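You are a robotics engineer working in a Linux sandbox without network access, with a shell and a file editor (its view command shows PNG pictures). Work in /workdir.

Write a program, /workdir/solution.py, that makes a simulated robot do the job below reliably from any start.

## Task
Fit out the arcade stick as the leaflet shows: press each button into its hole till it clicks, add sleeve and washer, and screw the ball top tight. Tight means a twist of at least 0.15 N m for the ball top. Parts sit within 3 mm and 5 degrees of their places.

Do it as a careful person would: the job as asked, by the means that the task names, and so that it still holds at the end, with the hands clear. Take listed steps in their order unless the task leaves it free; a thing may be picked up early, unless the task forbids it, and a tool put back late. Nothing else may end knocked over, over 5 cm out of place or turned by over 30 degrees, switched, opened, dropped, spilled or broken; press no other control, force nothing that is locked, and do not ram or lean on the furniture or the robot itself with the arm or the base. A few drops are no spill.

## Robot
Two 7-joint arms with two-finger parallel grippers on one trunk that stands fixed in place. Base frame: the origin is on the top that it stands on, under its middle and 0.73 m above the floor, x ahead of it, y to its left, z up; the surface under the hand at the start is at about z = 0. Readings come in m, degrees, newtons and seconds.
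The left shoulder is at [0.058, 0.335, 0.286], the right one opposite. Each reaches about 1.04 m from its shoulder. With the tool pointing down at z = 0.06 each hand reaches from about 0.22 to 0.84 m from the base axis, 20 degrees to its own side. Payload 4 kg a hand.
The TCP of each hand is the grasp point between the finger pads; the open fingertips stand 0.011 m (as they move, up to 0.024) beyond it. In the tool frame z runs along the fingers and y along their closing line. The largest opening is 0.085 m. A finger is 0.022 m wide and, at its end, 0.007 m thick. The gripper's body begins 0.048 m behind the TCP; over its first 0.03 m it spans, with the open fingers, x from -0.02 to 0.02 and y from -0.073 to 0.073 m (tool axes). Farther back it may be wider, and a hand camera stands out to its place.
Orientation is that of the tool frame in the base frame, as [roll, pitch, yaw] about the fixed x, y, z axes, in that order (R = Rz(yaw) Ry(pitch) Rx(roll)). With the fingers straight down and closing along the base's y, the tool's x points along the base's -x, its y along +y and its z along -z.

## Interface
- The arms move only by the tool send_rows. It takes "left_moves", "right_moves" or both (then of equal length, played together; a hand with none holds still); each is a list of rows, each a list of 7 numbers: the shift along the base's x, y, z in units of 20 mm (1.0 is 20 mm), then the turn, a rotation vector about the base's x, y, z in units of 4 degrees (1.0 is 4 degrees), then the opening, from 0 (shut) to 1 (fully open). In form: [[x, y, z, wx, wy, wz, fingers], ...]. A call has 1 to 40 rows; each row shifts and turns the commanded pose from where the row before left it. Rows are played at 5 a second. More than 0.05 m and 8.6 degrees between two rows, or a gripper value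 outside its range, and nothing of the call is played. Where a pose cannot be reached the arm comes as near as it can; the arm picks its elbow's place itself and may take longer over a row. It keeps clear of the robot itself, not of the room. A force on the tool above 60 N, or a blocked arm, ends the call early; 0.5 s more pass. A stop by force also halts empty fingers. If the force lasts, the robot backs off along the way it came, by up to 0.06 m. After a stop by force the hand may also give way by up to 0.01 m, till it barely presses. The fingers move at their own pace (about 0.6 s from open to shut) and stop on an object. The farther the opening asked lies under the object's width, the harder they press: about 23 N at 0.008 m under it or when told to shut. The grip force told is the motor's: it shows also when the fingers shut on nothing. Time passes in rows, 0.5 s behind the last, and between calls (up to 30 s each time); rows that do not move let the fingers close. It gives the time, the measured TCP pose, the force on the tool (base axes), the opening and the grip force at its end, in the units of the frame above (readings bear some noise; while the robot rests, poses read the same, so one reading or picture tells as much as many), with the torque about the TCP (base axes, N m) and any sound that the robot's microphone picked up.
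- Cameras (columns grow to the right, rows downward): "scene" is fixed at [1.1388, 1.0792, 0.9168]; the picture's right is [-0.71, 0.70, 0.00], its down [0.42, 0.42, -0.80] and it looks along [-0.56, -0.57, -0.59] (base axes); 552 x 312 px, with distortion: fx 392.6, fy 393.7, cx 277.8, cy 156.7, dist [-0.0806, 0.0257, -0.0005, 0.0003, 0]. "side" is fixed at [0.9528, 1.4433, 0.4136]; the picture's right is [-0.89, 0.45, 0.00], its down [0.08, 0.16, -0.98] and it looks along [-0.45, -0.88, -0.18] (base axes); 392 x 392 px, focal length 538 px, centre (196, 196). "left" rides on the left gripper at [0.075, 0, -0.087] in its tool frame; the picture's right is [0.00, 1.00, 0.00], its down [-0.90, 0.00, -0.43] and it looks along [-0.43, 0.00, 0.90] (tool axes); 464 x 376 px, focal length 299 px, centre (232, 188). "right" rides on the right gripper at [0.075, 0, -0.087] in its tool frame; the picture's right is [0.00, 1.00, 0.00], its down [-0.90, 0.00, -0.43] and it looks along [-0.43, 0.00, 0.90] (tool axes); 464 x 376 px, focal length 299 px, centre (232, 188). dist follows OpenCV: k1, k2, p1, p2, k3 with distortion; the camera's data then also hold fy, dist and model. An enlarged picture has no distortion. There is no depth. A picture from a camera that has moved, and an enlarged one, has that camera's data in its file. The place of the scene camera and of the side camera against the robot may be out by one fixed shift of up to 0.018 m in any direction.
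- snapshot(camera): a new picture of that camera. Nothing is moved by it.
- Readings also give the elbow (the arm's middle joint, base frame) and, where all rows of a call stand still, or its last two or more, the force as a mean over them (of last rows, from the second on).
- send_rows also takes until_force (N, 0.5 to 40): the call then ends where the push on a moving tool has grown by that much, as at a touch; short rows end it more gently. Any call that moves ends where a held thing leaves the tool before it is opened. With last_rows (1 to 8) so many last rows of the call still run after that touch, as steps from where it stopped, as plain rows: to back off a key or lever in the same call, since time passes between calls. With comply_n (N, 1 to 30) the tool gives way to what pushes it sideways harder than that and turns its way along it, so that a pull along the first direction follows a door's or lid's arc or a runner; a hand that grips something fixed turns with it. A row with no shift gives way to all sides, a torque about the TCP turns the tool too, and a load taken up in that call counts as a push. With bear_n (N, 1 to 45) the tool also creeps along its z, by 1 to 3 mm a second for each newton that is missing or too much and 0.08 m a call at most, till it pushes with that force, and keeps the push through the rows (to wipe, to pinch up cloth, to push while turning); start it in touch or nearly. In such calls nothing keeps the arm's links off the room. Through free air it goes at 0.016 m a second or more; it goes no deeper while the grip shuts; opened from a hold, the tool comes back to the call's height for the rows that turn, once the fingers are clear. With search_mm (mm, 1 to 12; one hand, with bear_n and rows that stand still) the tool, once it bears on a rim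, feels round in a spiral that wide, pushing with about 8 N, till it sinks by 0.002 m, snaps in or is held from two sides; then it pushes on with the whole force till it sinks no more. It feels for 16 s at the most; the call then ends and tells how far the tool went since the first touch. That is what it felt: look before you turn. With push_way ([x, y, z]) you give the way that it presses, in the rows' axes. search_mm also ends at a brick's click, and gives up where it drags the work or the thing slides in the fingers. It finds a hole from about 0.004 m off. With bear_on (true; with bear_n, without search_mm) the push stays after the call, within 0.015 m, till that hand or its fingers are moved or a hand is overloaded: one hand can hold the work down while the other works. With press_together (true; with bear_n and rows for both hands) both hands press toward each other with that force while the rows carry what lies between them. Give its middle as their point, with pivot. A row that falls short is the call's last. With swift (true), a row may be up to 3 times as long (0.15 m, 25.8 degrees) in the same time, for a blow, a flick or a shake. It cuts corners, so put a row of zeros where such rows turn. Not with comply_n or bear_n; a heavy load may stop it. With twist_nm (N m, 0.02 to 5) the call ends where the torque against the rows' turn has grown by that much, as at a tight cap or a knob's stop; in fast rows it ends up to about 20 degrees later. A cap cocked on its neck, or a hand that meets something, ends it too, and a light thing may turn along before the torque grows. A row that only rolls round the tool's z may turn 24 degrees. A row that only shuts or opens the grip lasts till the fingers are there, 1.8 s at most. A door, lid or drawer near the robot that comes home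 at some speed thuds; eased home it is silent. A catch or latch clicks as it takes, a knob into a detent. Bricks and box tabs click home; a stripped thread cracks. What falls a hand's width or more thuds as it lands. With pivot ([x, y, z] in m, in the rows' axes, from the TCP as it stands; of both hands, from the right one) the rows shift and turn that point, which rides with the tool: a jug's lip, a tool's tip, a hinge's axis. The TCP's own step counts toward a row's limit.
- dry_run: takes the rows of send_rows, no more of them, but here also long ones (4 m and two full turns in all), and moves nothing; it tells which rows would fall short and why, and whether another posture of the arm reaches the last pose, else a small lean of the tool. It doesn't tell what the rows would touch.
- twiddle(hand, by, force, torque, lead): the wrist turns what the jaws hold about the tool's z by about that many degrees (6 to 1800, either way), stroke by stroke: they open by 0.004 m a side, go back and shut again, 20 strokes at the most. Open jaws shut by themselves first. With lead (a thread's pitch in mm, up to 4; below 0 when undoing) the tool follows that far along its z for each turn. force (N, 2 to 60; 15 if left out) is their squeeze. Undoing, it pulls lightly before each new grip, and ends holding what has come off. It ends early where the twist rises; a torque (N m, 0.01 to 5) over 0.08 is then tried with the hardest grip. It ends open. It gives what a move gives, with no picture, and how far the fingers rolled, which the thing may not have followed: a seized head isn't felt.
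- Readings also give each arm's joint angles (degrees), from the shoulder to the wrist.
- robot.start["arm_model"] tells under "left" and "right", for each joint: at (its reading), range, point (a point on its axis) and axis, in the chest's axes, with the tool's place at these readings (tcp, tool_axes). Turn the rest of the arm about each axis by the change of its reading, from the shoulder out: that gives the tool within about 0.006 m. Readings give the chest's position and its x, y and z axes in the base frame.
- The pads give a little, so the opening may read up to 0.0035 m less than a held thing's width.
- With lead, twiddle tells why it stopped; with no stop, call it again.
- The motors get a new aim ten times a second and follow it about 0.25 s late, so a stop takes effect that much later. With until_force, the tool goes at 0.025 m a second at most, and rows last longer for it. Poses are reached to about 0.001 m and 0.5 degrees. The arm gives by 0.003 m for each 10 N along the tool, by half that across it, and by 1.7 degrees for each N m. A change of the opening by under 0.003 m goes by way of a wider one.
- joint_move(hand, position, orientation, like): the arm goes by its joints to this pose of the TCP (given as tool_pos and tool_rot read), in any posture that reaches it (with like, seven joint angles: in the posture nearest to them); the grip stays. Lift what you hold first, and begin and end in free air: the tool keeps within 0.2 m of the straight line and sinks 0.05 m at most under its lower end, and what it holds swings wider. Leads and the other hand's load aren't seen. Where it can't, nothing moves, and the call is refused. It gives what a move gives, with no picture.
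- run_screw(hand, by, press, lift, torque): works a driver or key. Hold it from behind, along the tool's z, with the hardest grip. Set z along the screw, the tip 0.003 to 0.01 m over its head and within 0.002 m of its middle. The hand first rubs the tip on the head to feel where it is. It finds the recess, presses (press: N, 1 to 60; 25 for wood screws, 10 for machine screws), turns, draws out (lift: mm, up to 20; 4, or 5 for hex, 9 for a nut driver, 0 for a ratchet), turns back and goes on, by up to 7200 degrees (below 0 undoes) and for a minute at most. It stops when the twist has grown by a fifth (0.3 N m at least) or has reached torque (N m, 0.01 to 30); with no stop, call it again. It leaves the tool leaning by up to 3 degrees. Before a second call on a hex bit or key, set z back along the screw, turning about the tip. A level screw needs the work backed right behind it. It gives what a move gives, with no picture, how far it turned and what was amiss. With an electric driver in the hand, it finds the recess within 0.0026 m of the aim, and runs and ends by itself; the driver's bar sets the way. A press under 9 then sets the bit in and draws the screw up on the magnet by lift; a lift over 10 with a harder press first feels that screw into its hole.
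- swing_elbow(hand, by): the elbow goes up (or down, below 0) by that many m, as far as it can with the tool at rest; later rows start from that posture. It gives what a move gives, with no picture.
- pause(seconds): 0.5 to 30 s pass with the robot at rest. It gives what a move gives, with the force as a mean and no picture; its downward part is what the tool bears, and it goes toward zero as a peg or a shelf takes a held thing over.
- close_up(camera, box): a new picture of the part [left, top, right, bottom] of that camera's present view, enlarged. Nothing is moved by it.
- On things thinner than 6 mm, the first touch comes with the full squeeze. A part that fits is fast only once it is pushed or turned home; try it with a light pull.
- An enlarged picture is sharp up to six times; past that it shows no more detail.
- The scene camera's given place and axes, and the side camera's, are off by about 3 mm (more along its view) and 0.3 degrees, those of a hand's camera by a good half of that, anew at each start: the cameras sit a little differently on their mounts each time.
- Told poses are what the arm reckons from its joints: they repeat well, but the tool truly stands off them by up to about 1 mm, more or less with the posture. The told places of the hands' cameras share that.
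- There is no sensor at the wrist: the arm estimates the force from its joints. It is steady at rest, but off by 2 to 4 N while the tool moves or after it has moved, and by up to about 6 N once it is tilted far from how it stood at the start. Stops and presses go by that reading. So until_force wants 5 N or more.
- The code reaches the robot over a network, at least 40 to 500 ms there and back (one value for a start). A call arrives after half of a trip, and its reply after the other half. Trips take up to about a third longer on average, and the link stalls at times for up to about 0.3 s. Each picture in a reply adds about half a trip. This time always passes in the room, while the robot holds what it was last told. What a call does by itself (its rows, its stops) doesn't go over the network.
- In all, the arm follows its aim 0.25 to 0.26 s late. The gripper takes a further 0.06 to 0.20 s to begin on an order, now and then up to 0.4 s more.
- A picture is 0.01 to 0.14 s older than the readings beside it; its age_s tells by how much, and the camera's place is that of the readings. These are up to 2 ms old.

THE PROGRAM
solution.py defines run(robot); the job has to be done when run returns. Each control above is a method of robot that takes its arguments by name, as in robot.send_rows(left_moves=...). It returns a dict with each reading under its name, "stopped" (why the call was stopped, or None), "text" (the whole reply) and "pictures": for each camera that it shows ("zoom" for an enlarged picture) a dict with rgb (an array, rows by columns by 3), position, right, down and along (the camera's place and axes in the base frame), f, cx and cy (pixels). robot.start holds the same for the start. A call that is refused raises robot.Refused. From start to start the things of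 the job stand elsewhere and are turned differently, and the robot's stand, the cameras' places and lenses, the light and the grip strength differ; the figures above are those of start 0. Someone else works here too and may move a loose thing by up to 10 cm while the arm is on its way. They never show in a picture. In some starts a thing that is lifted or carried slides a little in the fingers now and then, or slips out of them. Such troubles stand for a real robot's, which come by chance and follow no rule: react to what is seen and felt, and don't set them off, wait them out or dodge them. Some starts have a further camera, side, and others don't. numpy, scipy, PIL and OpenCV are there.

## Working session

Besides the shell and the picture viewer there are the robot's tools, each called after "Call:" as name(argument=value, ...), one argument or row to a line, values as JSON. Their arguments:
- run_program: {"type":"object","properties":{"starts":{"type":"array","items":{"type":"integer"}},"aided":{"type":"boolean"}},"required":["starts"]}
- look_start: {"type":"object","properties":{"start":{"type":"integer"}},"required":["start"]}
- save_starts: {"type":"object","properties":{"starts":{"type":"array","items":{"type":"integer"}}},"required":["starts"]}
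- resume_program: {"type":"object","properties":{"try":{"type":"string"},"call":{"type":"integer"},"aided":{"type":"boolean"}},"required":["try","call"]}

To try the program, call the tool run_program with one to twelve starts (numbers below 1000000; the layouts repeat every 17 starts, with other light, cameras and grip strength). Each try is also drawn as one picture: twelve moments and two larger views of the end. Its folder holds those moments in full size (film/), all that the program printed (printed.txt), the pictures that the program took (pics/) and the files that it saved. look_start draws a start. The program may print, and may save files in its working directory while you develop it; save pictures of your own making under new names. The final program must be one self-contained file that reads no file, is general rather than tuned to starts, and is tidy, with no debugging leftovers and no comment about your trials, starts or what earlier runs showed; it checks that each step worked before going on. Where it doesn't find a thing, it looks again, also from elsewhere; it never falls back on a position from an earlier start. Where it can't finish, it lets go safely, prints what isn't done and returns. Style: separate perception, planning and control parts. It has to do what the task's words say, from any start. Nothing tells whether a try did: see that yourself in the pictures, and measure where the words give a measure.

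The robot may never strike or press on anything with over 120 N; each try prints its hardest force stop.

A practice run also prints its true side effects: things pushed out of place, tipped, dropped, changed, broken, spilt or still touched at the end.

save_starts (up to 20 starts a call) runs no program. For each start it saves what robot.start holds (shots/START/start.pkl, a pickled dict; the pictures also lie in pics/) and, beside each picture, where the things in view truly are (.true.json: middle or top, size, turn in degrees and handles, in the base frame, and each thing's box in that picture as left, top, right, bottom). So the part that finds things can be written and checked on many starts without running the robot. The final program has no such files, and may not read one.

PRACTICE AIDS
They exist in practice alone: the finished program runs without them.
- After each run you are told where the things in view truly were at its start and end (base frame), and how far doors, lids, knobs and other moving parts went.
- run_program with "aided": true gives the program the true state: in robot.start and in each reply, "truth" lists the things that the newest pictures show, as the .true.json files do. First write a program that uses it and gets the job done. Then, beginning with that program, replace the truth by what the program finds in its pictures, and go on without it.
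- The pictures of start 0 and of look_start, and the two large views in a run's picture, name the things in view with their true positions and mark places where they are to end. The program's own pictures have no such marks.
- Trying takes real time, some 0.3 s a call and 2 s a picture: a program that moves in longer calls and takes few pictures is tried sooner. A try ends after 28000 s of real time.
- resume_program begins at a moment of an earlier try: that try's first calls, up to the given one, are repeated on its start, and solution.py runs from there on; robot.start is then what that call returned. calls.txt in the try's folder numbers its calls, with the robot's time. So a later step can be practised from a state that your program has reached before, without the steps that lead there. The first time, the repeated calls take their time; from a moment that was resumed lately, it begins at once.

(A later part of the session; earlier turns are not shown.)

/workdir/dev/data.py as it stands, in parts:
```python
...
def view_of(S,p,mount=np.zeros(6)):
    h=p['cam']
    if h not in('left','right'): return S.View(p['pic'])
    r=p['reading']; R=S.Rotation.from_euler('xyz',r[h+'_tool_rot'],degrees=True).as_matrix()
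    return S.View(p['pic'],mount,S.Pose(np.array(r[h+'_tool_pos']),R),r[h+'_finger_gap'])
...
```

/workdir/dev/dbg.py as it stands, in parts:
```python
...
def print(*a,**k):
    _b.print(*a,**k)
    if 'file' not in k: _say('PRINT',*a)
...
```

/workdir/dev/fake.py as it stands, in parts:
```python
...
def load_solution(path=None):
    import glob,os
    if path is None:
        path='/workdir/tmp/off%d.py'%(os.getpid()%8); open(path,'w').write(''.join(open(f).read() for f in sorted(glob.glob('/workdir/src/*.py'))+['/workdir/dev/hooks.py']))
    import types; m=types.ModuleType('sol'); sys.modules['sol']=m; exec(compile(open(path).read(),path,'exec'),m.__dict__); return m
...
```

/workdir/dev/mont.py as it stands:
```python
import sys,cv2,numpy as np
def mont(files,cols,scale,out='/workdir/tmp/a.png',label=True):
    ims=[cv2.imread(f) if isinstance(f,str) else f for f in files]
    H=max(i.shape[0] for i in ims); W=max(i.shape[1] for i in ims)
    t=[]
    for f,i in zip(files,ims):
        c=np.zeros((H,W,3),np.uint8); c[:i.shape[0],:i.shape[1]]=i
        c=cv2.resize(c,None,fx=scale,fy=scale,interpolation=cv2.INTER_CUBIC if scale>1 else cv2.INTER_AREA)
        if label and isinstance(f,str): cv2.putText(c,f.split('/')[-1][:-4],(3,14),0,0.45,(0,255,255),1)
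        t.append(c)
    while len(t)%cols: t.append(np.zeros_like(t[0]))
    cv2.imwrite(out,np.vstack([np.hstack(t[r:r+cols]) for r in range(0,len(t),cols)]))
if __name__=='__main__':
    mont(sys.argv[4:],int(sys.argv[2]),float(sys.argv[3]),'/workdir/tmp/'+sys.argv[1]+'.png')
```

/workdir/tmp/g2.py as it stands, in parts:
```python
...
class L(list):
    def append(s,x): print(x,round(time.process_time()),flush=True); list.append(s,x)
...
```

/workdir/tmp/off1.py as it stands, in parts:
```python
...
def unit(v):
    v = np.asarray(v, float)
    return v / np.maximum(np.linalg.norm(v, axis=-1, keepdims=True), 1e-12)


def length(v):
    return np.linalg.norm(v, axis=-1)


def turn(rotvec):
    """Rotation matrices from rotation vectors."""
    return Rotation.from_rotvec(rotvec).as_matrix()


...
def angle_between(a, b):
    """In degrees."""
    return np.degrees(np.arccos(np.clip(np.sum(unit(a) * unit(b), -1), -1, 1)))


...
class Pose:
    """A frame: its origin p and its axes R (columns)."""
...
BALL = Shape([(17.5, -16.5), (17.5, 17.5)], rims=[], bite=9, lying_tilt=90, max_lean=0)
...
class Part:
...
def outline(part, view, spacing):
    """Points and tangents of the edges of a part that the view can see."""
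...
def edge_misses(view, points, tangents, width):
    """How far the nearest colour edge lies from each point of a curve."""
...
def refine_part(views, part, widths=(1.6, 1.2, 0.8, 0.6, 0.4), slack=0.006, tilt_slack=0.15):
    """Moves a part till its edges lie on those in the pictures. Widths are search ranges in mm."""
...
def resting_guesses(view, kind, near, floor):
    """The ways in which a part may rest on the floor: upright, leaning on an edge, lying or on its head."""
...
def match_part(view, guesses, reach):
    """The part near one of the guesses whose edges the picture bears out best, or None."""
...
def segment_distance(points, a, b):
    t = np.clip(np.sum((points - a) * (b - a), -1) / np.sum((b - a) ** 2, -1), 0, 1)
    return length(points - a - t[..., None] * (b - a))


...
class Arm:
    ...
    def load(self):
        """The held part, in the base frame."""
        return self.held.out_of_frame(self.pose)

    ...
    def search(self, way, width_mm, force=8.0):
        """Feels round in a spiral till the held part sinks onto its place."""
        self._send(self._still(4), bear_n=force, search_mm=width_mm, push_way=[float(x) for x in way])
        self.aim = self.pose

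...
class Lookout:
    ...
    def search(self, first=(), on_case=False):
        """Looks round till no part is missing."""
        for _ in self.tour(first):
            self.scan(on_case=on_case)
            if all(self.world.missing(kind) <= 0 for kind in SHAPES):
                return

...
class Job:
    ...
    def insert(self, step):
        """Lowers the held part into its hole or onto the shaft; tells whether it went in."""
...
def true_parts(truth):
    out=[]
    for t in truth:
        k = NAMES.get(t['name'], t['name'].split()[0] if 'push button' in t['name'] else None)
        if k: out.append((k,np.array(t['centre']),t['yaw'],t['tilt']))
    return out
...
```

```bash
cd /workdir && dev/lg 015_start18 "insert ('sleeve" 0 62 | cut -c1-190; dev/lg 015_start18 "carry ('sleeve" 12 4| cut -c1-190
```

```text
 # >> insert ('sleeve', 0, 0.019)
699 rows l t 1061.6 [0.2585, 0.4149, 0.1377] [-178.7, 38.1, 102.0] F [-1.0, -0.7, 1.7] gap 0.0128
700 # held sleeve [-3.9 0. 24.3] ax [-0.613 -0.037 -0.789] tilt 142.1 sc 0.78 -> sleeve [-3.1 -0.1 23.6] ax [-0.572 -0.025 -0.82 ] tilt 145.1 sc 0.69 | err [ 0.5 -1.3 0. ] true tilt 177
701 # case [310.6 464.1 57.6] [-0.97 -0.88 54.76] moved [-0.5 0.3 0.1] share 0.95
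702 rows l t 1062.8 [0.2585, 0.4142, 0.1377] [-179.6, 35.9, 101.5] F [-1.0, 0.1, 1.3] gap 0.0128
703 rows l t 1065.4 [0.2594, 0.4133, 0.1232] [-179.5, 35.8, 101.8] F [-1.6, 0.9, 1.6] gap 0.0124 {uf6.0} stopped in row 10 (left hand): TOUCH
704 rows l t 1089.1 [0.2572, 0.4152, 0.092] [178.9, 37.0, 98.4] F [-1.5, 1.3, 9.3] gap 0.0124 {'search_mm': 3} the left tool went since the first touch: [-0.0031, 0.0006, -0.0017]
705 rows l t 1089.9 [0.2573, 0.4152, 0.092] [178.9, 37.0, 98.4] F [-1.5, 1.3, 9.1] gap 0.0124 {uf6.0}
 # inserted True height 18.0
 # >> leave_in_place ('sleeve', 0, 0.019)
706 rows l t 1091.7 [0.2573, 0.4151, 0.092] [178.9, 37.0, 98.4] F [-1.1, 0.5, 2.0] gap 0.0176
707 rows l t 1093.6 [0.2559, 0.4157, 0.1345] [178.9, 37.0, 98.4] F [-1.1, -0.2, 1.7] gap 0.0176
 # >> look_at_place ('sleeve', 0, 0.019)
708 jm l t 1095.5 [0.2928, 0.4225, 0.1824] [179.9, 9.9, 39.7] F [0.3, 0.2, 0.9] gap 0.0176
709 rows l t 1096.5 [0.2928, 0.4225, 0.1824] [179.9, 10.0, 40.0] F [0.6, -0.1, 0.5] gap 0.0176
711 # case [308.4 464.1 56.8] [-0.97 -1.03 54.1 ] moved [-2.2 -0. -0.7] share 0.96
712 # place None offset None
713 jm l t 1100.3 [0.2793, 0.3643, 0.182] [-180.0, 10.0, -60.0] F [0.9, 0.7, -0.1] gap 0.0176
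714 rows l t 1101.3 [0.2792, 0.3643, 0.1819] [-180.0, 10.0, -59.9] F [1.1, 1.1, 0.0] gap 0.0176
716 # case [308.4 464.3 57. ] [-0.94 -1.25 54.14] moved [0. 0.2 0.1] share 0.97
717 # place None offset None
718 jm l t 1106.3 [0.2402, 0.4317, 0.1813] [-179.9, 10.2, 119.8] F [-0.8, -1.1, 0.3] gap 0.0176
719 rows l t 1107.2 [0.2401, 0.4316, 0.1812] [-179.9, 10.2, 120.2] F [-1.2, -0.6, 0.9] gap 0.0176
721 # case [308.7 464.3 57.2] [-1.04 -1.19 54.02] moved [0.3 0. 0.2] share 0.99
722 # place None offset None
 # PRINT Step 10 (sleeve): the part is not in its place; trying again.
 # >> attempt ('sleeve', 0, 0.019)
 # >> search
723 jm l t 1110.8 [0.2763, 0.3706, 0.2491] [-179.9, -26.0, 119.7] F [0.3, -0.5, -0.1] gap 0.0176
724 rows l t 1111.7 [0.2763, 0.3706, 0.249] [-179.8, -25.9, 119.7] F [0.1, 0.1, -0.1] gap 0.0176
726 # identify sleeve [391. 562. 67.] -> None
727 # identify sleeve [321. 612. 67.] -> None
728 # identify sleeve [357. 419. 67.] -> None
729 jm l t 1115.0 [0.3959, 0.4866, 0.2893] [-179.7, -25.8, 100.1] F [0.4, -0.9, -0.9] gap 0.0176
730 rows l t 1115.9 [0.3957, 0.4862, 0.2891] [-179.8, -25.9, 100.1] F [0.1, -0.6, -0.3] gap 0.0176
732 # identify sleeve [455. 516. 67.] -> None
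733 # identify sleeve [312. 616. 67.] -> None
734 # identify sleeve [413. 569. 67.] -> None
735 jm l t 1119.3 [0.4207, 0.2362, 0.2891] [179.7, -26.3, 100.3] F [0.5, 0.0, -0.8] gap 0.0176
736 rows l t 1120.3 [0.421, 0.2362, 0.289] [-179.9, -26.1, 100.1] F [0.5, -0.5, -1.4] gap 0.0176
738 # identify sleeve [263. 396. 67.] -> None
739 # identify sleeve [324. 304. 20.] -> None
740 # identify sleeve [173. 409. 67.] -> None
741 jm l t 1124.5 [0.3876, 0.0374, 0.2892] [-179.9, -25.9, -0.3] F [-0.9, -0.2, -1.2] gap 0.0176
742 rows l t 1125.5 [0.3879, 0.0379, 0.2893] [180.0, -25.9, -0.1] F [-0.3, -0.8, -1.6] gap 0.0176
744 # identify sleeve [320. 294. 20.] -> None
745 # identify sleeve [479. -81. 20.] -> None
746 # identify sleeve [502. -25. 20.] -> None
747 jm l t 1129.2 [0.1749, 0.0539, 0.2889] [-180.0, -26.1, -40.1] F [-0.4, -0.2, 1.5] gap 0.0176
748 rows l t 1130.2 [0.1752, 0.0539, 0.2889] [180.0, -26.0, -40.0] F [-1.0, -0.4, 1.1] gap 0.0176
750 # identify sleeve [420. -40. 20.] -> None
751 # identify sleeve [319. 297. 20.] -> None
752 # identify sleeve [255. 314. 20.] -> None
753 jm l t 1135.2 [0.1704, 0.2432, 0.2886] [-179.8, -25.8, 39.8] F [-0.5, -1.4, -1.8] gap 0.0176
754 rows l t 1136.2 [0.1705, 0.243, 0.2886] [-179.8, -25.8, 39.8] F [0.0, -0.9, -2.0] gap 0.0176
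756 # identify sleeve [256. 390. 67.] -> sleeve [259.2 395.5 61.5] ax [ 0.036 0.006 -0.999] tilt 177.9 sc 0.75 | err [-1.1 -3.5 3.5] true tilt 178
757 jm l t 1139.4 [0.1757, 0.4812, 0.2888] [180.0, -26.1, 99.9] F [0.5, -0.7, -0.7] gap 0.0176
758 rows l t 1140.4 [0.1756, 0.4813, 0.2887] [-180.0, -26.0, 99.9] F [0.3, -0.4, -0.1] gap 0.0176
760 jm l t 1143.5 [0.1609, 0.7347, 0.2889] [180.0, -25.8, 119.9] F [-0.1, -0.2, -0.1] gap 0.0176
761 rows l t 1144.4 [0.1612, 0.7344, 0.2891] [180.0, -25.9, 119.9] F [0.0, -0.7, 0.1] gap 0.0176
763 jm l t 1147.1 [0.4198, 0.7561, 0.2889] [-179.9, -26.1, 80.2] F [0.4, -0.4, -0.1] gap 0.0176
764 rows l t 1148.0 [0.4193, 0.7561, 0.2888] [180.0, -26.1, 80.3] F [-0.2, -0.8, -0.3] gap 0.0176
766 jm l t 1151.8 [0.5584, 0.251, 0.319] [174.7, -39.5, 28.2] F [-0.5, -0.5, -0.9] gap 0.0176
524 # identify sleeve [409. 122. 9.] -> sleeve [417.9 123.1 7.9] ax [ 1. -0.015 -0.014] tilt 90.8 sc 0.73 | err [-2.1 -0.7 -4. ] true tilt 90
 # plan_pick sleeve [417.9 123.1 7.9] ax [ 1. -0.015 -0.014] tilt 90.8 sc 0.73 lean<= 50 -> ('cost 7.4 clear 5.8', 'lean', 45, 'low', np.True_) cpu 0.1
526 jm l t 762.6 [0.4309, 0.1191, 0.1357] [165.7, -45.1, -170.7] F [0.1, 0.9, -0.1] gap 0.0548
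527 rows l t 763.5 [0.4308, 0.1192, 0.1359] [165.7, -45.1, -170.7] F [-0.1, 1.1, -0.2] gap 0.0548
 # >> pick
528 rows l t 765.3 [0.4308, 0.1192, 0.1359] [165.7, -45.1, -170.7] F [-0.4, 1.2, 0.0] gap 0.0236
529 rows l t 770.0 [0.4309, 0.1194, 0.0335] [165.8, -44.6, -170.8] F [0.4, 0.6, 2.5] gap 0.0236 {uf7.0}
530 rows l t 771.5 [0.4309, 0.1193, 0.0335] [165.9, -44.6, -170.9] F [-0.5, 1.5, 2.2] gap 0.0236 {uf6.0} stopped in row 5 (left hand): TOUCH
531 rows l t 772.5 [0.4309, 0.1193, 0.0335] [165.9, -44.5, -170.9] F [-0.1, 1.3, 1.3] gap 0.0236
532 rows l t 774.0 [0.4306, 0.1187, 0.0336] [165.9, -44.5, -170.9] F [-0.2, 1.0, 0.9] gap 0.0132
533 rows l t 777.4 [0.4314, 0.1192, 0.135] [165.7, -45.1, -170.8] F [-0.1, 1.8, -0.4] gap 0.0132
534 # held sleeve [-5.5 0.3 23.7] ax [-0.707 -0. -0.707] tilt 135.0 sc 0.00 -> sleeve [-6.7 -1.1 26.1] ax [-0.715 -0.018 -0.698] tilt 134.3 sc 0.86 | err [-2.7 -1.3 -1.5] true tilt 90
 # >> carry ('sleeve', 0, 0.019)
535 jm l t 780.0 [0.3761, 0.1934, 0.1808] [132.7, -11.8, -135.4] F [0.4, 1.2, -0.4] gap 0.0132
536 jm l t 781.5 [0.3563, 0.2459, 0.1804] [131.9, 9.7, -124.2] F [-0.2, 0.3, -1.0] gap 0.0132
537 jm l t 784.7 [0.272, 0.3786, 0.1503] [-176.7, 44.5, -51.8] F [0.3, 0.7, -1.3] gap 0.0132
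538 rows l t 785.7 [0.2722, 0.3785, 0.1503] [-176.8, 44.5, -51.8] F [0.5, 1.2, -1.3] gap 0.0132
```

```bash
cd /workdir/runs/015_start18 && grep -n "held sleeve\|identify sleeve \[3[89]" calls.log | head -0; python3 ../../dev/mont.py a 4 1 o534.jpg o539.jpg o700.jpg p712.png p717.png p722.png p711.png o756.jpg
```

```text
(no output)
```

View /workdir/tmp/a.png

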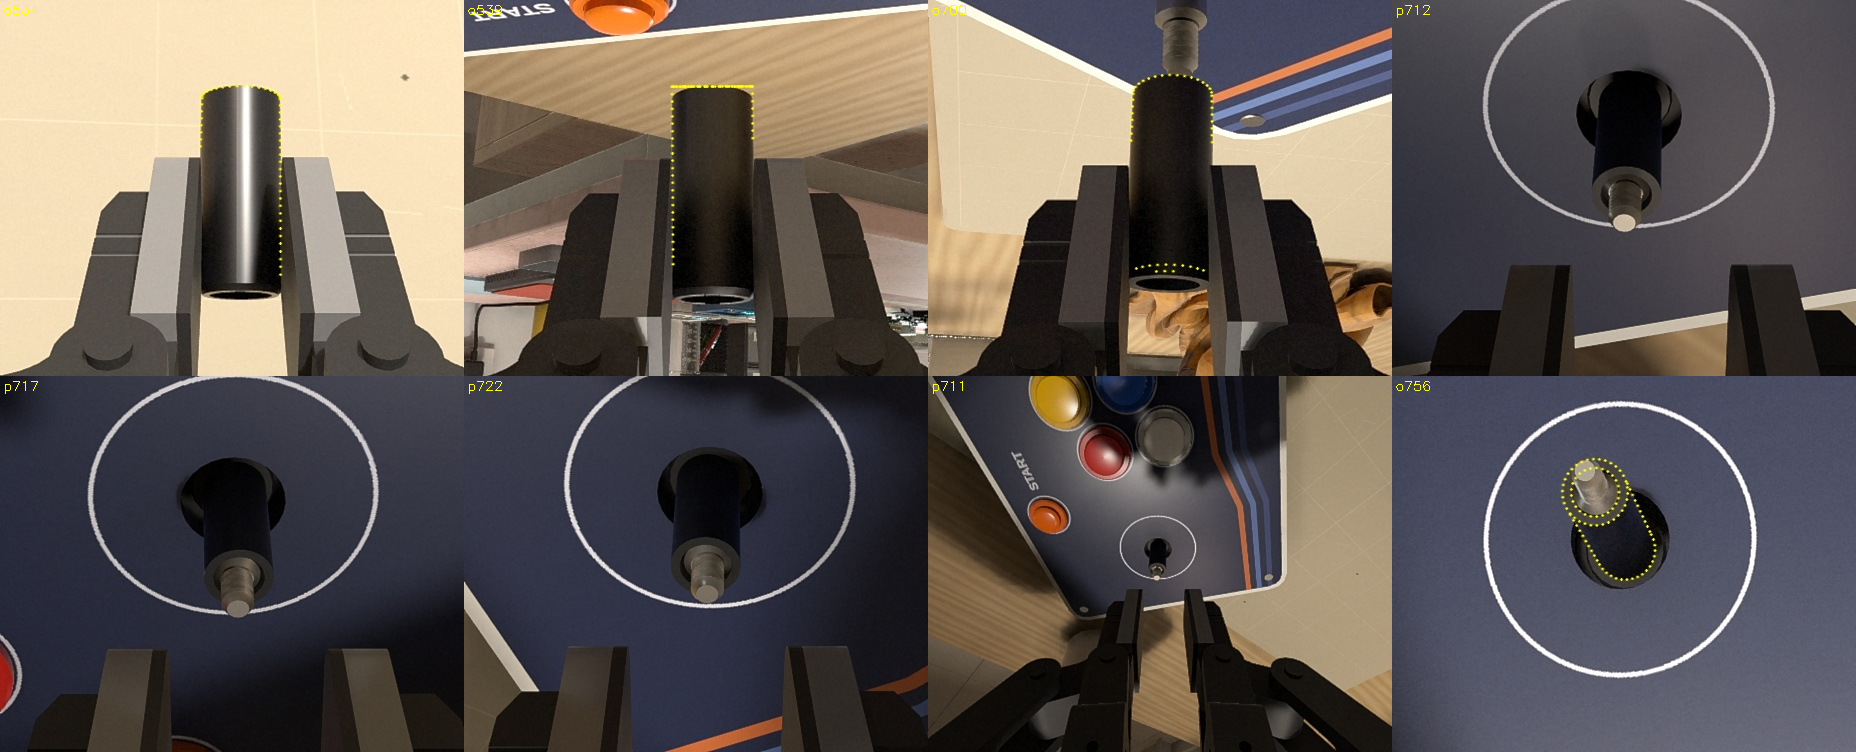

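```bash
cd /workdir/runs/015_start18 && grep -B1 "# identify sleeve.*-> sleeve\|# held sleeve" calls.log | grep -v "^--" | paste - - | awk '{print $1,$5,$0}' | sed -E 's/^([0-9]+) ([a-z]+).*-> sleeve/\1 \2/' | cut -c1-140 | head -40
```

```text
35 identify [552.2  73.5   8.5] ax [0.999 0.017 0.037] tilt 87.9 sc 0.72 | err [-0.8 -0.6  2.2] true tilt 90
250 identify [333.4 317.1  10.7] ax [0.593 0.804 0.028] tilt 88.4 sc 0.51 | err [-215.9  235.9    4.4] true tilt 90
500 identify [551.8  72.9   5. ] ax [ 1.    -0.003 -0.003] tilt 90.2 sc 0.66 | err [-1.2 -1.1 -1. ] true tilt 90
512 held [ 1.3  1.9 20.5] ax [ 0.997 -0.031 -0.076] tilt 94.4 sc 0.67 | err [ 0.8 -2.3 -1.3] true tilt 90
515 held [-0.4  1.7 22.7] ax [ 0.997 -0.018 -0.074] tilt 94.2 sc 0.70 | err [-2.  -2.6 -3.6] true tilt 91
524 identify [417.9 123.1   7.9] ax [ 1.    -0.015 -0.014] tilt 90.8 sc 0.73 | err [-2.1 -0.7 -4. ] true tilt 90
534 held [-6.7 -1.1 26.1] ax [-0.715 -0.018 -0.698] tilt 134.3 sc 0.86 | err [-2.7 -1.3 -1.5] true tilt 90
539 held [-9.5  1.2 32.1] ax [-0.902  0.001 -0.431] tilt 115.6 sc 0.63 | err [-3.4  3.6 -4.4] true tilt 2
545 held [-8.7  0.1 32.5] ax [-0.902  0.006 -0.432] tilt 115.6 sc 0.63 | err [-0.9 -2.5 -5.9] true tilt 69
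553 identify [385.6 303.   12.5] ax [-0.514 -0.854 -0.08 ] tilt 94.6 sc 0.88 | err [-0.8 -2.3  1.2] true tilt 90
559 identify [395.6 321.   10.9] ax [ 0.517  0.856 -0.01 ] tilt 90.6 sc 0.88 | err [-0.1  0.3 -1. ] true tilt 90
562 identify [385.6 303.   12.8] ax [-0.515 -0.856 -0.05 ] tilt 92.9 sc 0.88 | err [-0.8 -2.3  1.2] true tilt 90
565 identify [395.2 321.1  10.5] ax [ 0.516  0.856 -0.008] tilt 90.4 sc 0.89 | err [-0.4  0.4 -1.4] true tilt 90
569 identify [395.4 318.9  11.7] ax [0.517 0.856 0.004] tilt 89.8 sc 0.72 | err [-0.3 -1.8 -0.4] true tilt 90
573 identify [386.1 303.8   8.6] ax [-0.513 -0.858  0.018] tilt 88.9 sc 0.65 | err [-0.3 -1.4 -3.6] true tilt 90
642 identify [395.1 321.2  10.5] ax [ 0.516  0.857 -0.009] tilt 90.5 sc 0.89 | err [-0.5  0.5 -1.4] true tilt 90
648 identify [385.6 303.3  12.6] ax [-0.513 -0.857 -0.051] tilt 92.9 sc 0.86 | err [-0.7 -2.   1.1] true tilt 90
652 identify [395.4 320.9  10.8] ax [ 0.517  0.856 -0.009] tilt 90.5 sc 0.87 | err [-0.3  0.2 -1.2] true tilt 90
656 identify [395.4 319.1  12.2] ax [0.517 0.856 0.011] tilt 89.4 sc 0.73 | err [-0.2 -1.6  0.1] true tilt 90
665 held [ 1.7  0.7 25. ] ax [ 0.959 -0.003 -0.285] tilt 106.5 sc 0.80 | err [-0.5 -1.8 -0.8] true tilt 89
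668 held [ 1.5  0.7 25. ] ax [ 0.958 -0.006 -0.286] tilt 106.6 sc 0.81 | err [ 0.2 -2.  -0.5] true tilt 89
677 identify [463.5 302.5  14.1] ax [-0.498 -0.867  0.022] tilt 88.7 sc 0.75 | err [-0.  -2.7  1.9] true tilt 90
683 identify [464.3 304.   12. ] ax [-0.494 -0.868 -0.051] tilt 92.9 sc 0.87 | err [ 0.7 -1.1  0.5] true tilt 90
692 held [-3.2  0.6 23.1] ax [-0.582 -0.03  -0.813] tilt 144.4 sc 0.80 | err [ 0.1 -0.5 -0.7] true tilt 91
697 held [-3.9  0.  24.3] ax [-0.613 -0.037 -0.789] tilt 142.1 sc 0.78 | err [ 0.1 -2.  -0.6] true tilt 175
700 held [-3.1 -0.1 23.6] ax [-0.572 -0.025 -0.82 ] tilt 145.1 sc 0.69 | err [ 0.5 -1.3  0. ] true tilt 177
756 identify [259.2 395.5  61.5] ax [ 0.036  0.006 -0.999] tilt 177.9 sc 0.75 | err [-1.1 -3.5  3.5] true tilt 178
811 identify [258.3 396.4  75.3] ax [-0.039  0.001  0.999] tilt 2.2 sc 0.60 | err [-1.4 -2.6 -0.7] true tilt 178
904 identify [262.5 398.6  59.5] ax [ 0.027 -0.009 -1.   ] tilt 178.4 sc 0.60 | err [ 2.2 -0.3  1.5] true tilt 178
1086 identify [257.8 398.1  62.2] ax [-0.008 -0.02  -1.   ] tilt 178.8 sc 0.65 | err [-2.1 -0.7  4.2] true tilt 178
1139 identify [258.2 398.3  56.7] ax [ 0.017 -0.006 -1.   ] tilt 179.0 sc 0.53 | err [-1.9 -0.7 -1.3] true tilt 178
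1174 identify [259.9 395.2  60.9] ax [ 0.039  0.006 -0.999] tilt 177.7 sc 0.76 | err [-0.4 -3.9  2.9] true tilt 178
1388 identify [259.9 395.3  61.5] ax [ 0.039  0.01  -0.999] tilt 177.7 sc 0.75 | err [-0.5 -3.8  3.5] true tilt 178
1443 identify [258.4 399.   56.3] ax [ 0.023  0.001 -1.   ] tilt 178.7 sc 0.55 | err [-1.8  0.  -1.7] true tilt 178
1536 identify [261.9 399.3  60. ] ax [ 0.033 -0.005 -0.999] tilt 178.1 sc 0.61 | err [1.6 0.3 2. ] true tilt 178
1558 identify [260.8 397.2  59.6] ax [ 0.037 -0.007 -0.999] tilt 177.8 sc 0.91 | err [ 0.5 -1.7  1.6] true tilt 178
```

```bash
cd /workdir/runs/015_start18 && python3 - <<'P'
import cv2,numpy as np
ims=[]
for n in (35,250,500,524,553,559,569,573):
    im=cv2.imread(f'p{n:03d}.png').astype(float); im=255*(im/np.percentile(im,99))**0.55
    im=np.clip(im,0,255).astype(np.uint8)[68:308,92:372]; im=cv2.resize(im,None,fx=1.7,fy=1.7,interpolation=cv2.INTER_CUBIC); cv2.putText(im,str(n),(4,16),0,0.6,(0,0,255),2); ims.append(im)
cv2.imwrite('/workdir/tmp/a.png',np.vstack([np.hstack(ims[:4]),np.hstack(ims[4:])]))
P
```

```text
(no output)
```

View /workdir/tmp/a.png

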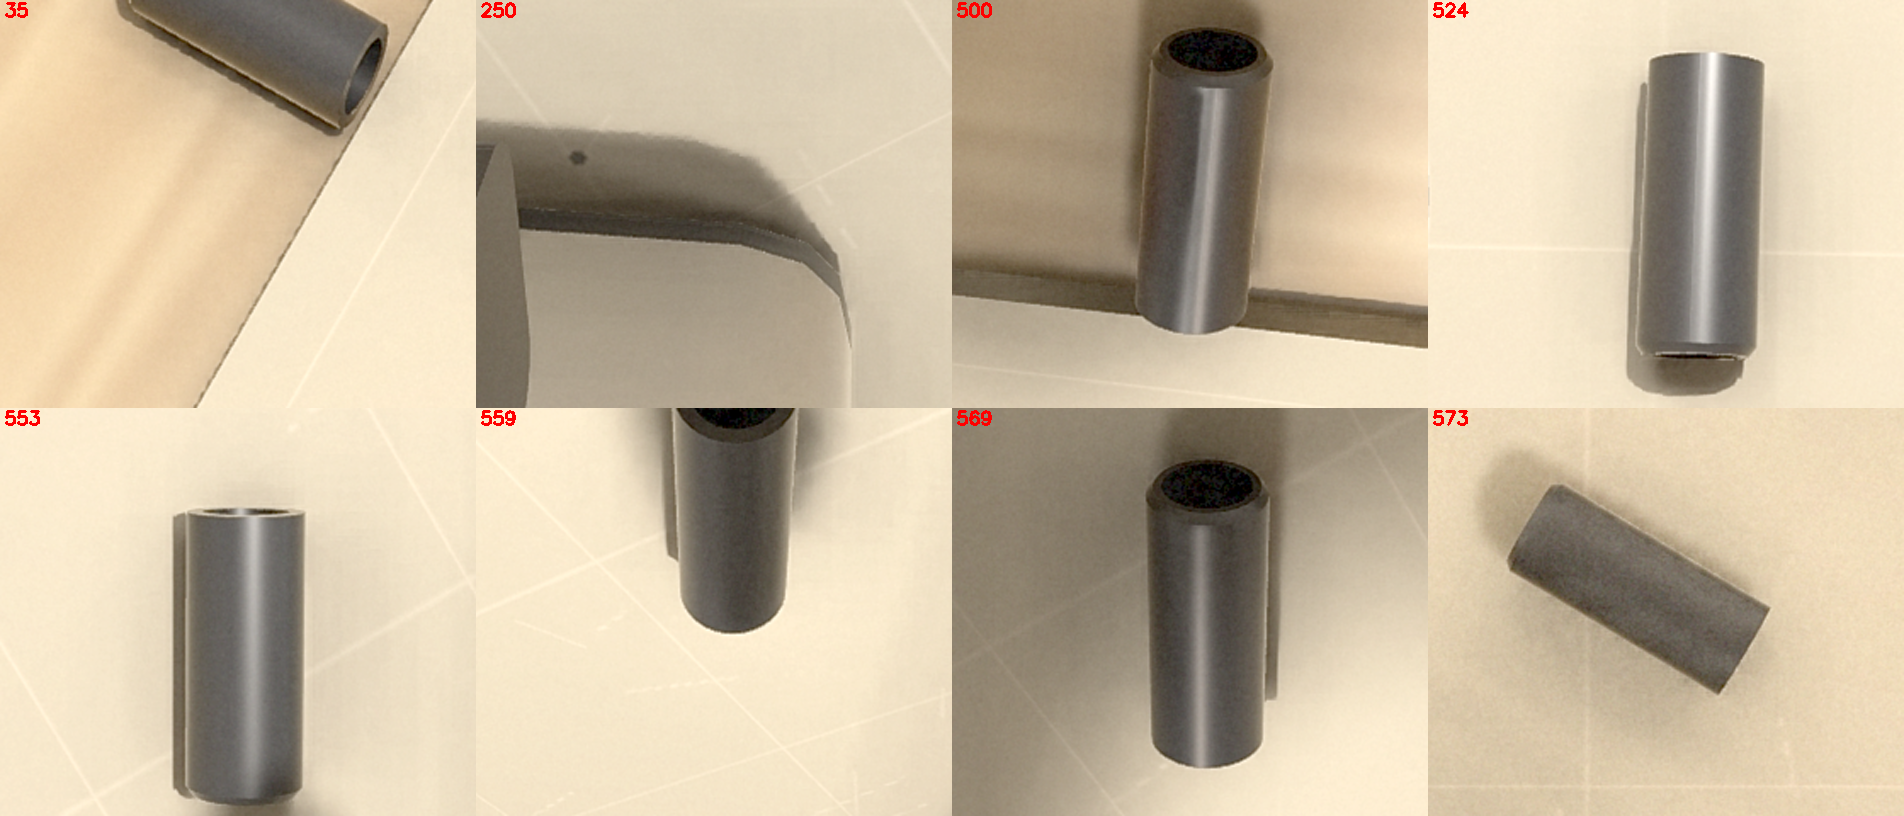

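```bash
cd /workdir && cat > dev/cases.py <<'P'
"""Close-ups from traced runs, with what was asked and the truth."""
import sys,re; sys.path.insert(0,'/workdir/dev')
from data import *
from fake import *
def nums(s): return np.array([float(x) for x in re.findall(r'-?\d+\.?\d*(?:e-?\d+)?',s)])
def cases(S,runs,what):
    for d in runs:
        L=pickle.load(open(f'{d}/log.pkl','rb')); P={p['n']:p for p in L['pics']}; mount={'left':np.zeros(6),'right':np.zeros(6)}; n=0; case=None; step=None
        for l in open(f'{d}/calls.log'):
            if l[0].isdigit(): n=int(l.split()[0]); continue
            if '# case' in l:
                x=nums(l); case=S.Pose(x[:3]/1000,S.turn(np.radians(x[3:6])))
                if 'mount' in l: m=nums(l.split('mount')[1]); mount[P[n]['cam']]=np.r_[m[:3]/1000,np.radians(m[3:])]
            if '>> attempt' in l: step=eval(l.split('attempt')[1])
            if re.search(what,l) and n in P:
                p=P[n]; p=dict(p,pic=dict(p['pic'],rgb=cv2.imread(f"{d}/p{n:03d}.png")[:,:,::-1].copy()))
                yield dict(run=d.split('/')[-1],n=n,line=l.strip(),view=view_of(S,p,mount[p['cam']]),truth=S.true_parts(p['truth'] or []),case=case,step=step)
def traced(): return sorted(d for d in glob.glob('/workdir/runs/01[1-9]_*')+glob.glob('/workdir/runs/0[2-9]*') if __import__('os').path.exists(d+'/log.pkl') and __import__('os').path.exists(d+'/calls.log'))
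P
cat > tmp/r1.py <<'P'
import sys; sys.path.insert(0,'/workdir/dev')
from cases import *
S=load_solution()
for c in cases(S,traced(),r'# identify (red|ball).*-> (red|ball)'):
    v=c['view']; near=nums(c['line'].split('->')[0])/1000
    t=min([t for t in c['truth'] if t[0] in('red','ball')],key=lambda t:S.length(t[1]-near))
    floor=0.003 if near[2]<0.05 else 0.058
    r,b=[S.match_part(v,S.resting_guesses(v,k,near,floor),0.016) for k in('red','ball')]
    inner=None
    if r and b:
        pts,tan=S.outline(r,v,0.001); k=S.segment_distance(b.centre,v.eye,pts+ (pts-v.eye))<0.88*S.BALL.radius
        if k.sum()>5:
            _,m,tr=S.edge_misses(v,pts[k],tan[k],0.0004); inner=round(float(np.mean(tr*np.exp(-(m/0.00025)**2))),2)
    print(c['run'],c['n'],t[0],round(t[3]),'| red',r and (round(float(r.score),2),round(r.evidence)),'ball',b and (round(float(b.score),2),round(b.evidence)),'inner',inner)
P
python3 tmp/r1.py
```

```text
011_start14 19 red 0 | red (0.8, 228) ball None inner None
011_start14 20 ball 0 | red None ball (0.88, 63) inner None
011_start14 44 red 0 | red (0.85, 262) ball None inner None
011_start14 139 red 0 | red (0.82, 240) ball (0.59, 32) inner 0.78
011_start14 363 red 0 | red (0.9, 267) ball (0.97, 73) inner 0.86
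011_start14 554 ball 0 | red None ball (0.85, 60) inner None
011_start5 26 ball 0 | red None ball (0.83, 58) inner None
011_start5 27 red 0 | red (0.86, 263) ball None inner None
011_start5 41 red 0 | red (0.71, 192) ball None inner None
011_start5 84 red 0 | red (0.77, 218) ball (0.57, 29) inner 0.81
011_start5 101 red 0 | red (0.76, 195) ball (0.83, 49) inner 0.78
011_start5 104 red 0 | red (0.69, 181) ball (0.57, 29) inner 0.69
011_start5 109 red 0 | red (0.76, 212) ball (0.48, 19) inner 0.76
011_start7 29 red 0 | red (0.77, 220) ball (0.46, 17) inner 0.82
011_start7 30 ball 93 | red None ball (0.81, 56) inner None
011_start7 31 red 0 | red (0.84, 255) ball (0.43, 14) inner 0.85
011_start7 78 red 0 | red (0.75, 210) ball (0.47, 18) inner 0.76
011_start7 305 red 0 | red (0.79, 226) ball (0.51, 23) inner 0.83
011_start8 26 ball 0 | red None ball (0.86, 61) inner None
011_start8 27 red 0 | red (0.8, 232) ball (0.43, 14) inner 0.8
011_start8 28 red 0 | red (0.82, 246) ball (0.52, 24) inner 0.78
011_start8 95 red 0 | red (0.76, 211) ball (0.5, 21) inner 0.79
011_start8 297 red 0 | red (0.79, 229) ball (0.55, 28) inner 0.8
015_start18 28 ball 0 | red None ball (0.85, 60) inner None
015_start18 29 red 18 | red (0.76, 196) ball None inner None
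015_start18 30 red 0 | red (0.84, 259) ball (0.6, 32) inner 0.85
015_start18 139 red 0 | red (0.82, 242) ball (0.56, 28) inner 0.82
015_start18 354 red 18 | red (0.84, 242) ball (0.85, 60) inner 0.8
015_start18 361 red 18 | red (0.87, 256) ball (0.97, 73) inner 0.8
015_start22 28 ball 0 | red (0.44, 67) ball (0.85, 60) inner 0.2
015_start22 29 red 0 | red (0.88, 272) ball (0.48, 19) inner 0.88
015_start22 44 red 0 | red (0.77, 205) ball None inner None
015_start22 133 red 0 | red (0.86, 257) ball (0.48, 20) inner 0.88
015_start22 428 red 0 | red (0.79, 229) ball (0.5, 22) inner 0.83
015_start7 30 red 0 | red (0.78, 224) ball None inner None
015_start7 31 ball 93 | red None ball (0.81, 56) inner None
015_start7 32 red 0 | red (0.84, 250) ball (0.42, 14) inner 0.82
015_start7 90 red 0 | red (0.76, 214) ball (0.55, 27) inner 0.79
015_start7 298 red 0 | red (0.76, 216) ball (0.53, 25) inner 0.83
015_start7 442 ball 93 | red None ball (0.87, 62) inner None
015_start7 468 ball 93 | red (0.44, 63) ball (0.78, 52) inner 0.24
```

```bash
cd /workdir && cat > tmp/s2.py <<'P'
import sys; sys.path.insert(0,'/workdir/dev')
from cases import *
S=load_solution()
for c in cases(S,traced(),r'# identify sleeve.*-> sleeve'):
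    v=c['view']; x=nums(c['line'].split('->')[1]); p=S.Part('sleeve',x[:3]/1000,S.unit(x[3:6]))
    t=[t for t in c['truth'] if t[0]=='sleeve']
    if not t or S.length(t[0][1]-p.middle)>0.02: continue
    tilt=t[0][3]; a=p.axis
    if tilt<45: a=a*np.sign(a[2])
    elif tilt>135: a=-a*np.sign(a[2])
    else: a=a*np.sign(a[0])
    q=[S.refine_part([v],S.Part('sleeve',p.middle+s*a*0.009,s*a),(0.8,0.6,0.4,0.4)) for s in(1,-1)]
    print(c['run'],c['n'],'tilt',tilt,'top-to-eye %3.0f'%S.angle_between(a,v.eye-p.middle),'dist %.2f'%S.length(v.eye-p.middle),'right %.2f %3.0f  wrong %.2f %3.0f'%(q[0].score,q[0].evidence,q[1].score,q[1].evidence))
P
python3 tmp/s2.py
```

```text
011_start14 36 tilt 0 top-to-eye  31 dist 0.44 right 0.86  77  wrong 0.73  44
011_start14 433 tilt 0 top-to-eye  20 dist 0.21 right 0.79  64  wrong 0.72  41
011_start14 474 tilt 0 top-to-eye  25 dist 0.18 right 0.63  44  wrong 0.65  34
011_start5 33 tilt 0 top-to-eye  22 dist 0.40 right 0.77  62  wrong 0.75  45
011_start8 56 tilt 0 top-to-eye  11 dist 0.38 right 0.89  76  wrong 0.83  50
015_start18 35 tilt 90 top-to-eye 104 dist 0.46 right 0.71  55  wrong 0.69  52
015_start18 500 tilt 90 top-to-eye  61 dist 0.22 right 0.66  48  wrong 0.66  46
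015_start18 524 tilt 90 top-to-eye  84 dist 0.24 right 0.74  59  wrong 0.70  52
015_start18 553 tilt 90 top-to-eye  94 dist 0.23 right 0.85  73  wrong 0.88  77
015_start18 559 tilt 90 top-to-eye 140 dist 0.18 right 0.88  61  wrong 0.62  44
015_start18 562 tilt 90 top-to-eye  94 dist 0.23 right 0.87  75  wrong 0.88  77
015_start18 565 tilt 90 top-to-eye 138 dist 0.19 right 0.88  63  wrong 0.67  51
015_start18 569 tilt 90 top-to-eye  58 dist 0.21 right 0.72  57  wrong 0.74  55
015_start18 573 tilt 90 top-to-eye  91 dist 0.35 right 0.69  39  wrong 0.65  37
015_start18 642 tilt 90 top-to-eye 136 dist 0.19 right 0.88  62  wrong 0.64  47
015_start18 648 tilt 90 top-to-eye  94 dist 0.23 right 0.84  72  wrong 0.86  74
015_start18 652 tilt 90 top-to-eye 139 dist 0.19 right 0.87  60  wrong 0.62  44
015_start18 656 tilt 90 top-to-eye  57 dist 0.21 right 0.73  57  wrong 0.68  47
015_start18 677 tilt 90 top-to-eye  84 dist 0.23 right 0.75  62  wrong 0.77  62
015_start18 683 tilt 90 top-to-eye  94 dist 0.24 right 0.85  73  wrong 0.87  75
015_start18 756 tilt 178 top-to-eye 157 dist 0.36 right 0.76  45  wrong 0.59  39
015_start18 811 tilt 178 top-to-eye 118 dist 0.15 right 0.55  31  wrong 0.60  40
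015_start18 904 tilt 178 top-to-eye 138 dist 0.26 right 0.64  36  wrong 0.40  14
015_start18 1086 tilt 178 top-to-eye 157 dist 0.36 right 0.66  35  wrong 0.48  24
015_start18 1139 tilt 178 top-to-eye 118 dist 0.15 right 0.53  29  wrong 0.50  26
015_start18 1174 tilt 178 top-to-eye 157 dist 0.36 right 0.78  46  wrong 0.60  39
015_start18 1388 tilt 178 top-to-eye 158 dist 0.36 right 0.76  43  wrong 0.58  37
015_start18 1443 tilt 178 top-to-eye 118 dist 0.15 right 0.58  35  wrong 0.46  21
015_start18 1536 tilt 178 top-to-eye 137 dist 0.26 right 0.63  36  wrong 0.40  14
015_start18 1558 tilt 178 top-to-eye 172 dist 0.18 right 0.91  56  wrong 0.66  46
015_start22 36 tilt 0 top-to-eye  21 dist 0.41 right 0.78  63  wrong 0.77  46
015_start22 498 tilt 0 top-to-eye  21 dist 0.21 right 0.91  80  wrong 0.79  48
015_start7 45 tilt 0 top-to-eye  27 dist 0.43 right 0.79  65  wrong 0.72  42
015_start7 370 tilt 0 top-to-eye  21 dist 0.21 right 0.78  63  wrong 0.75  43
```

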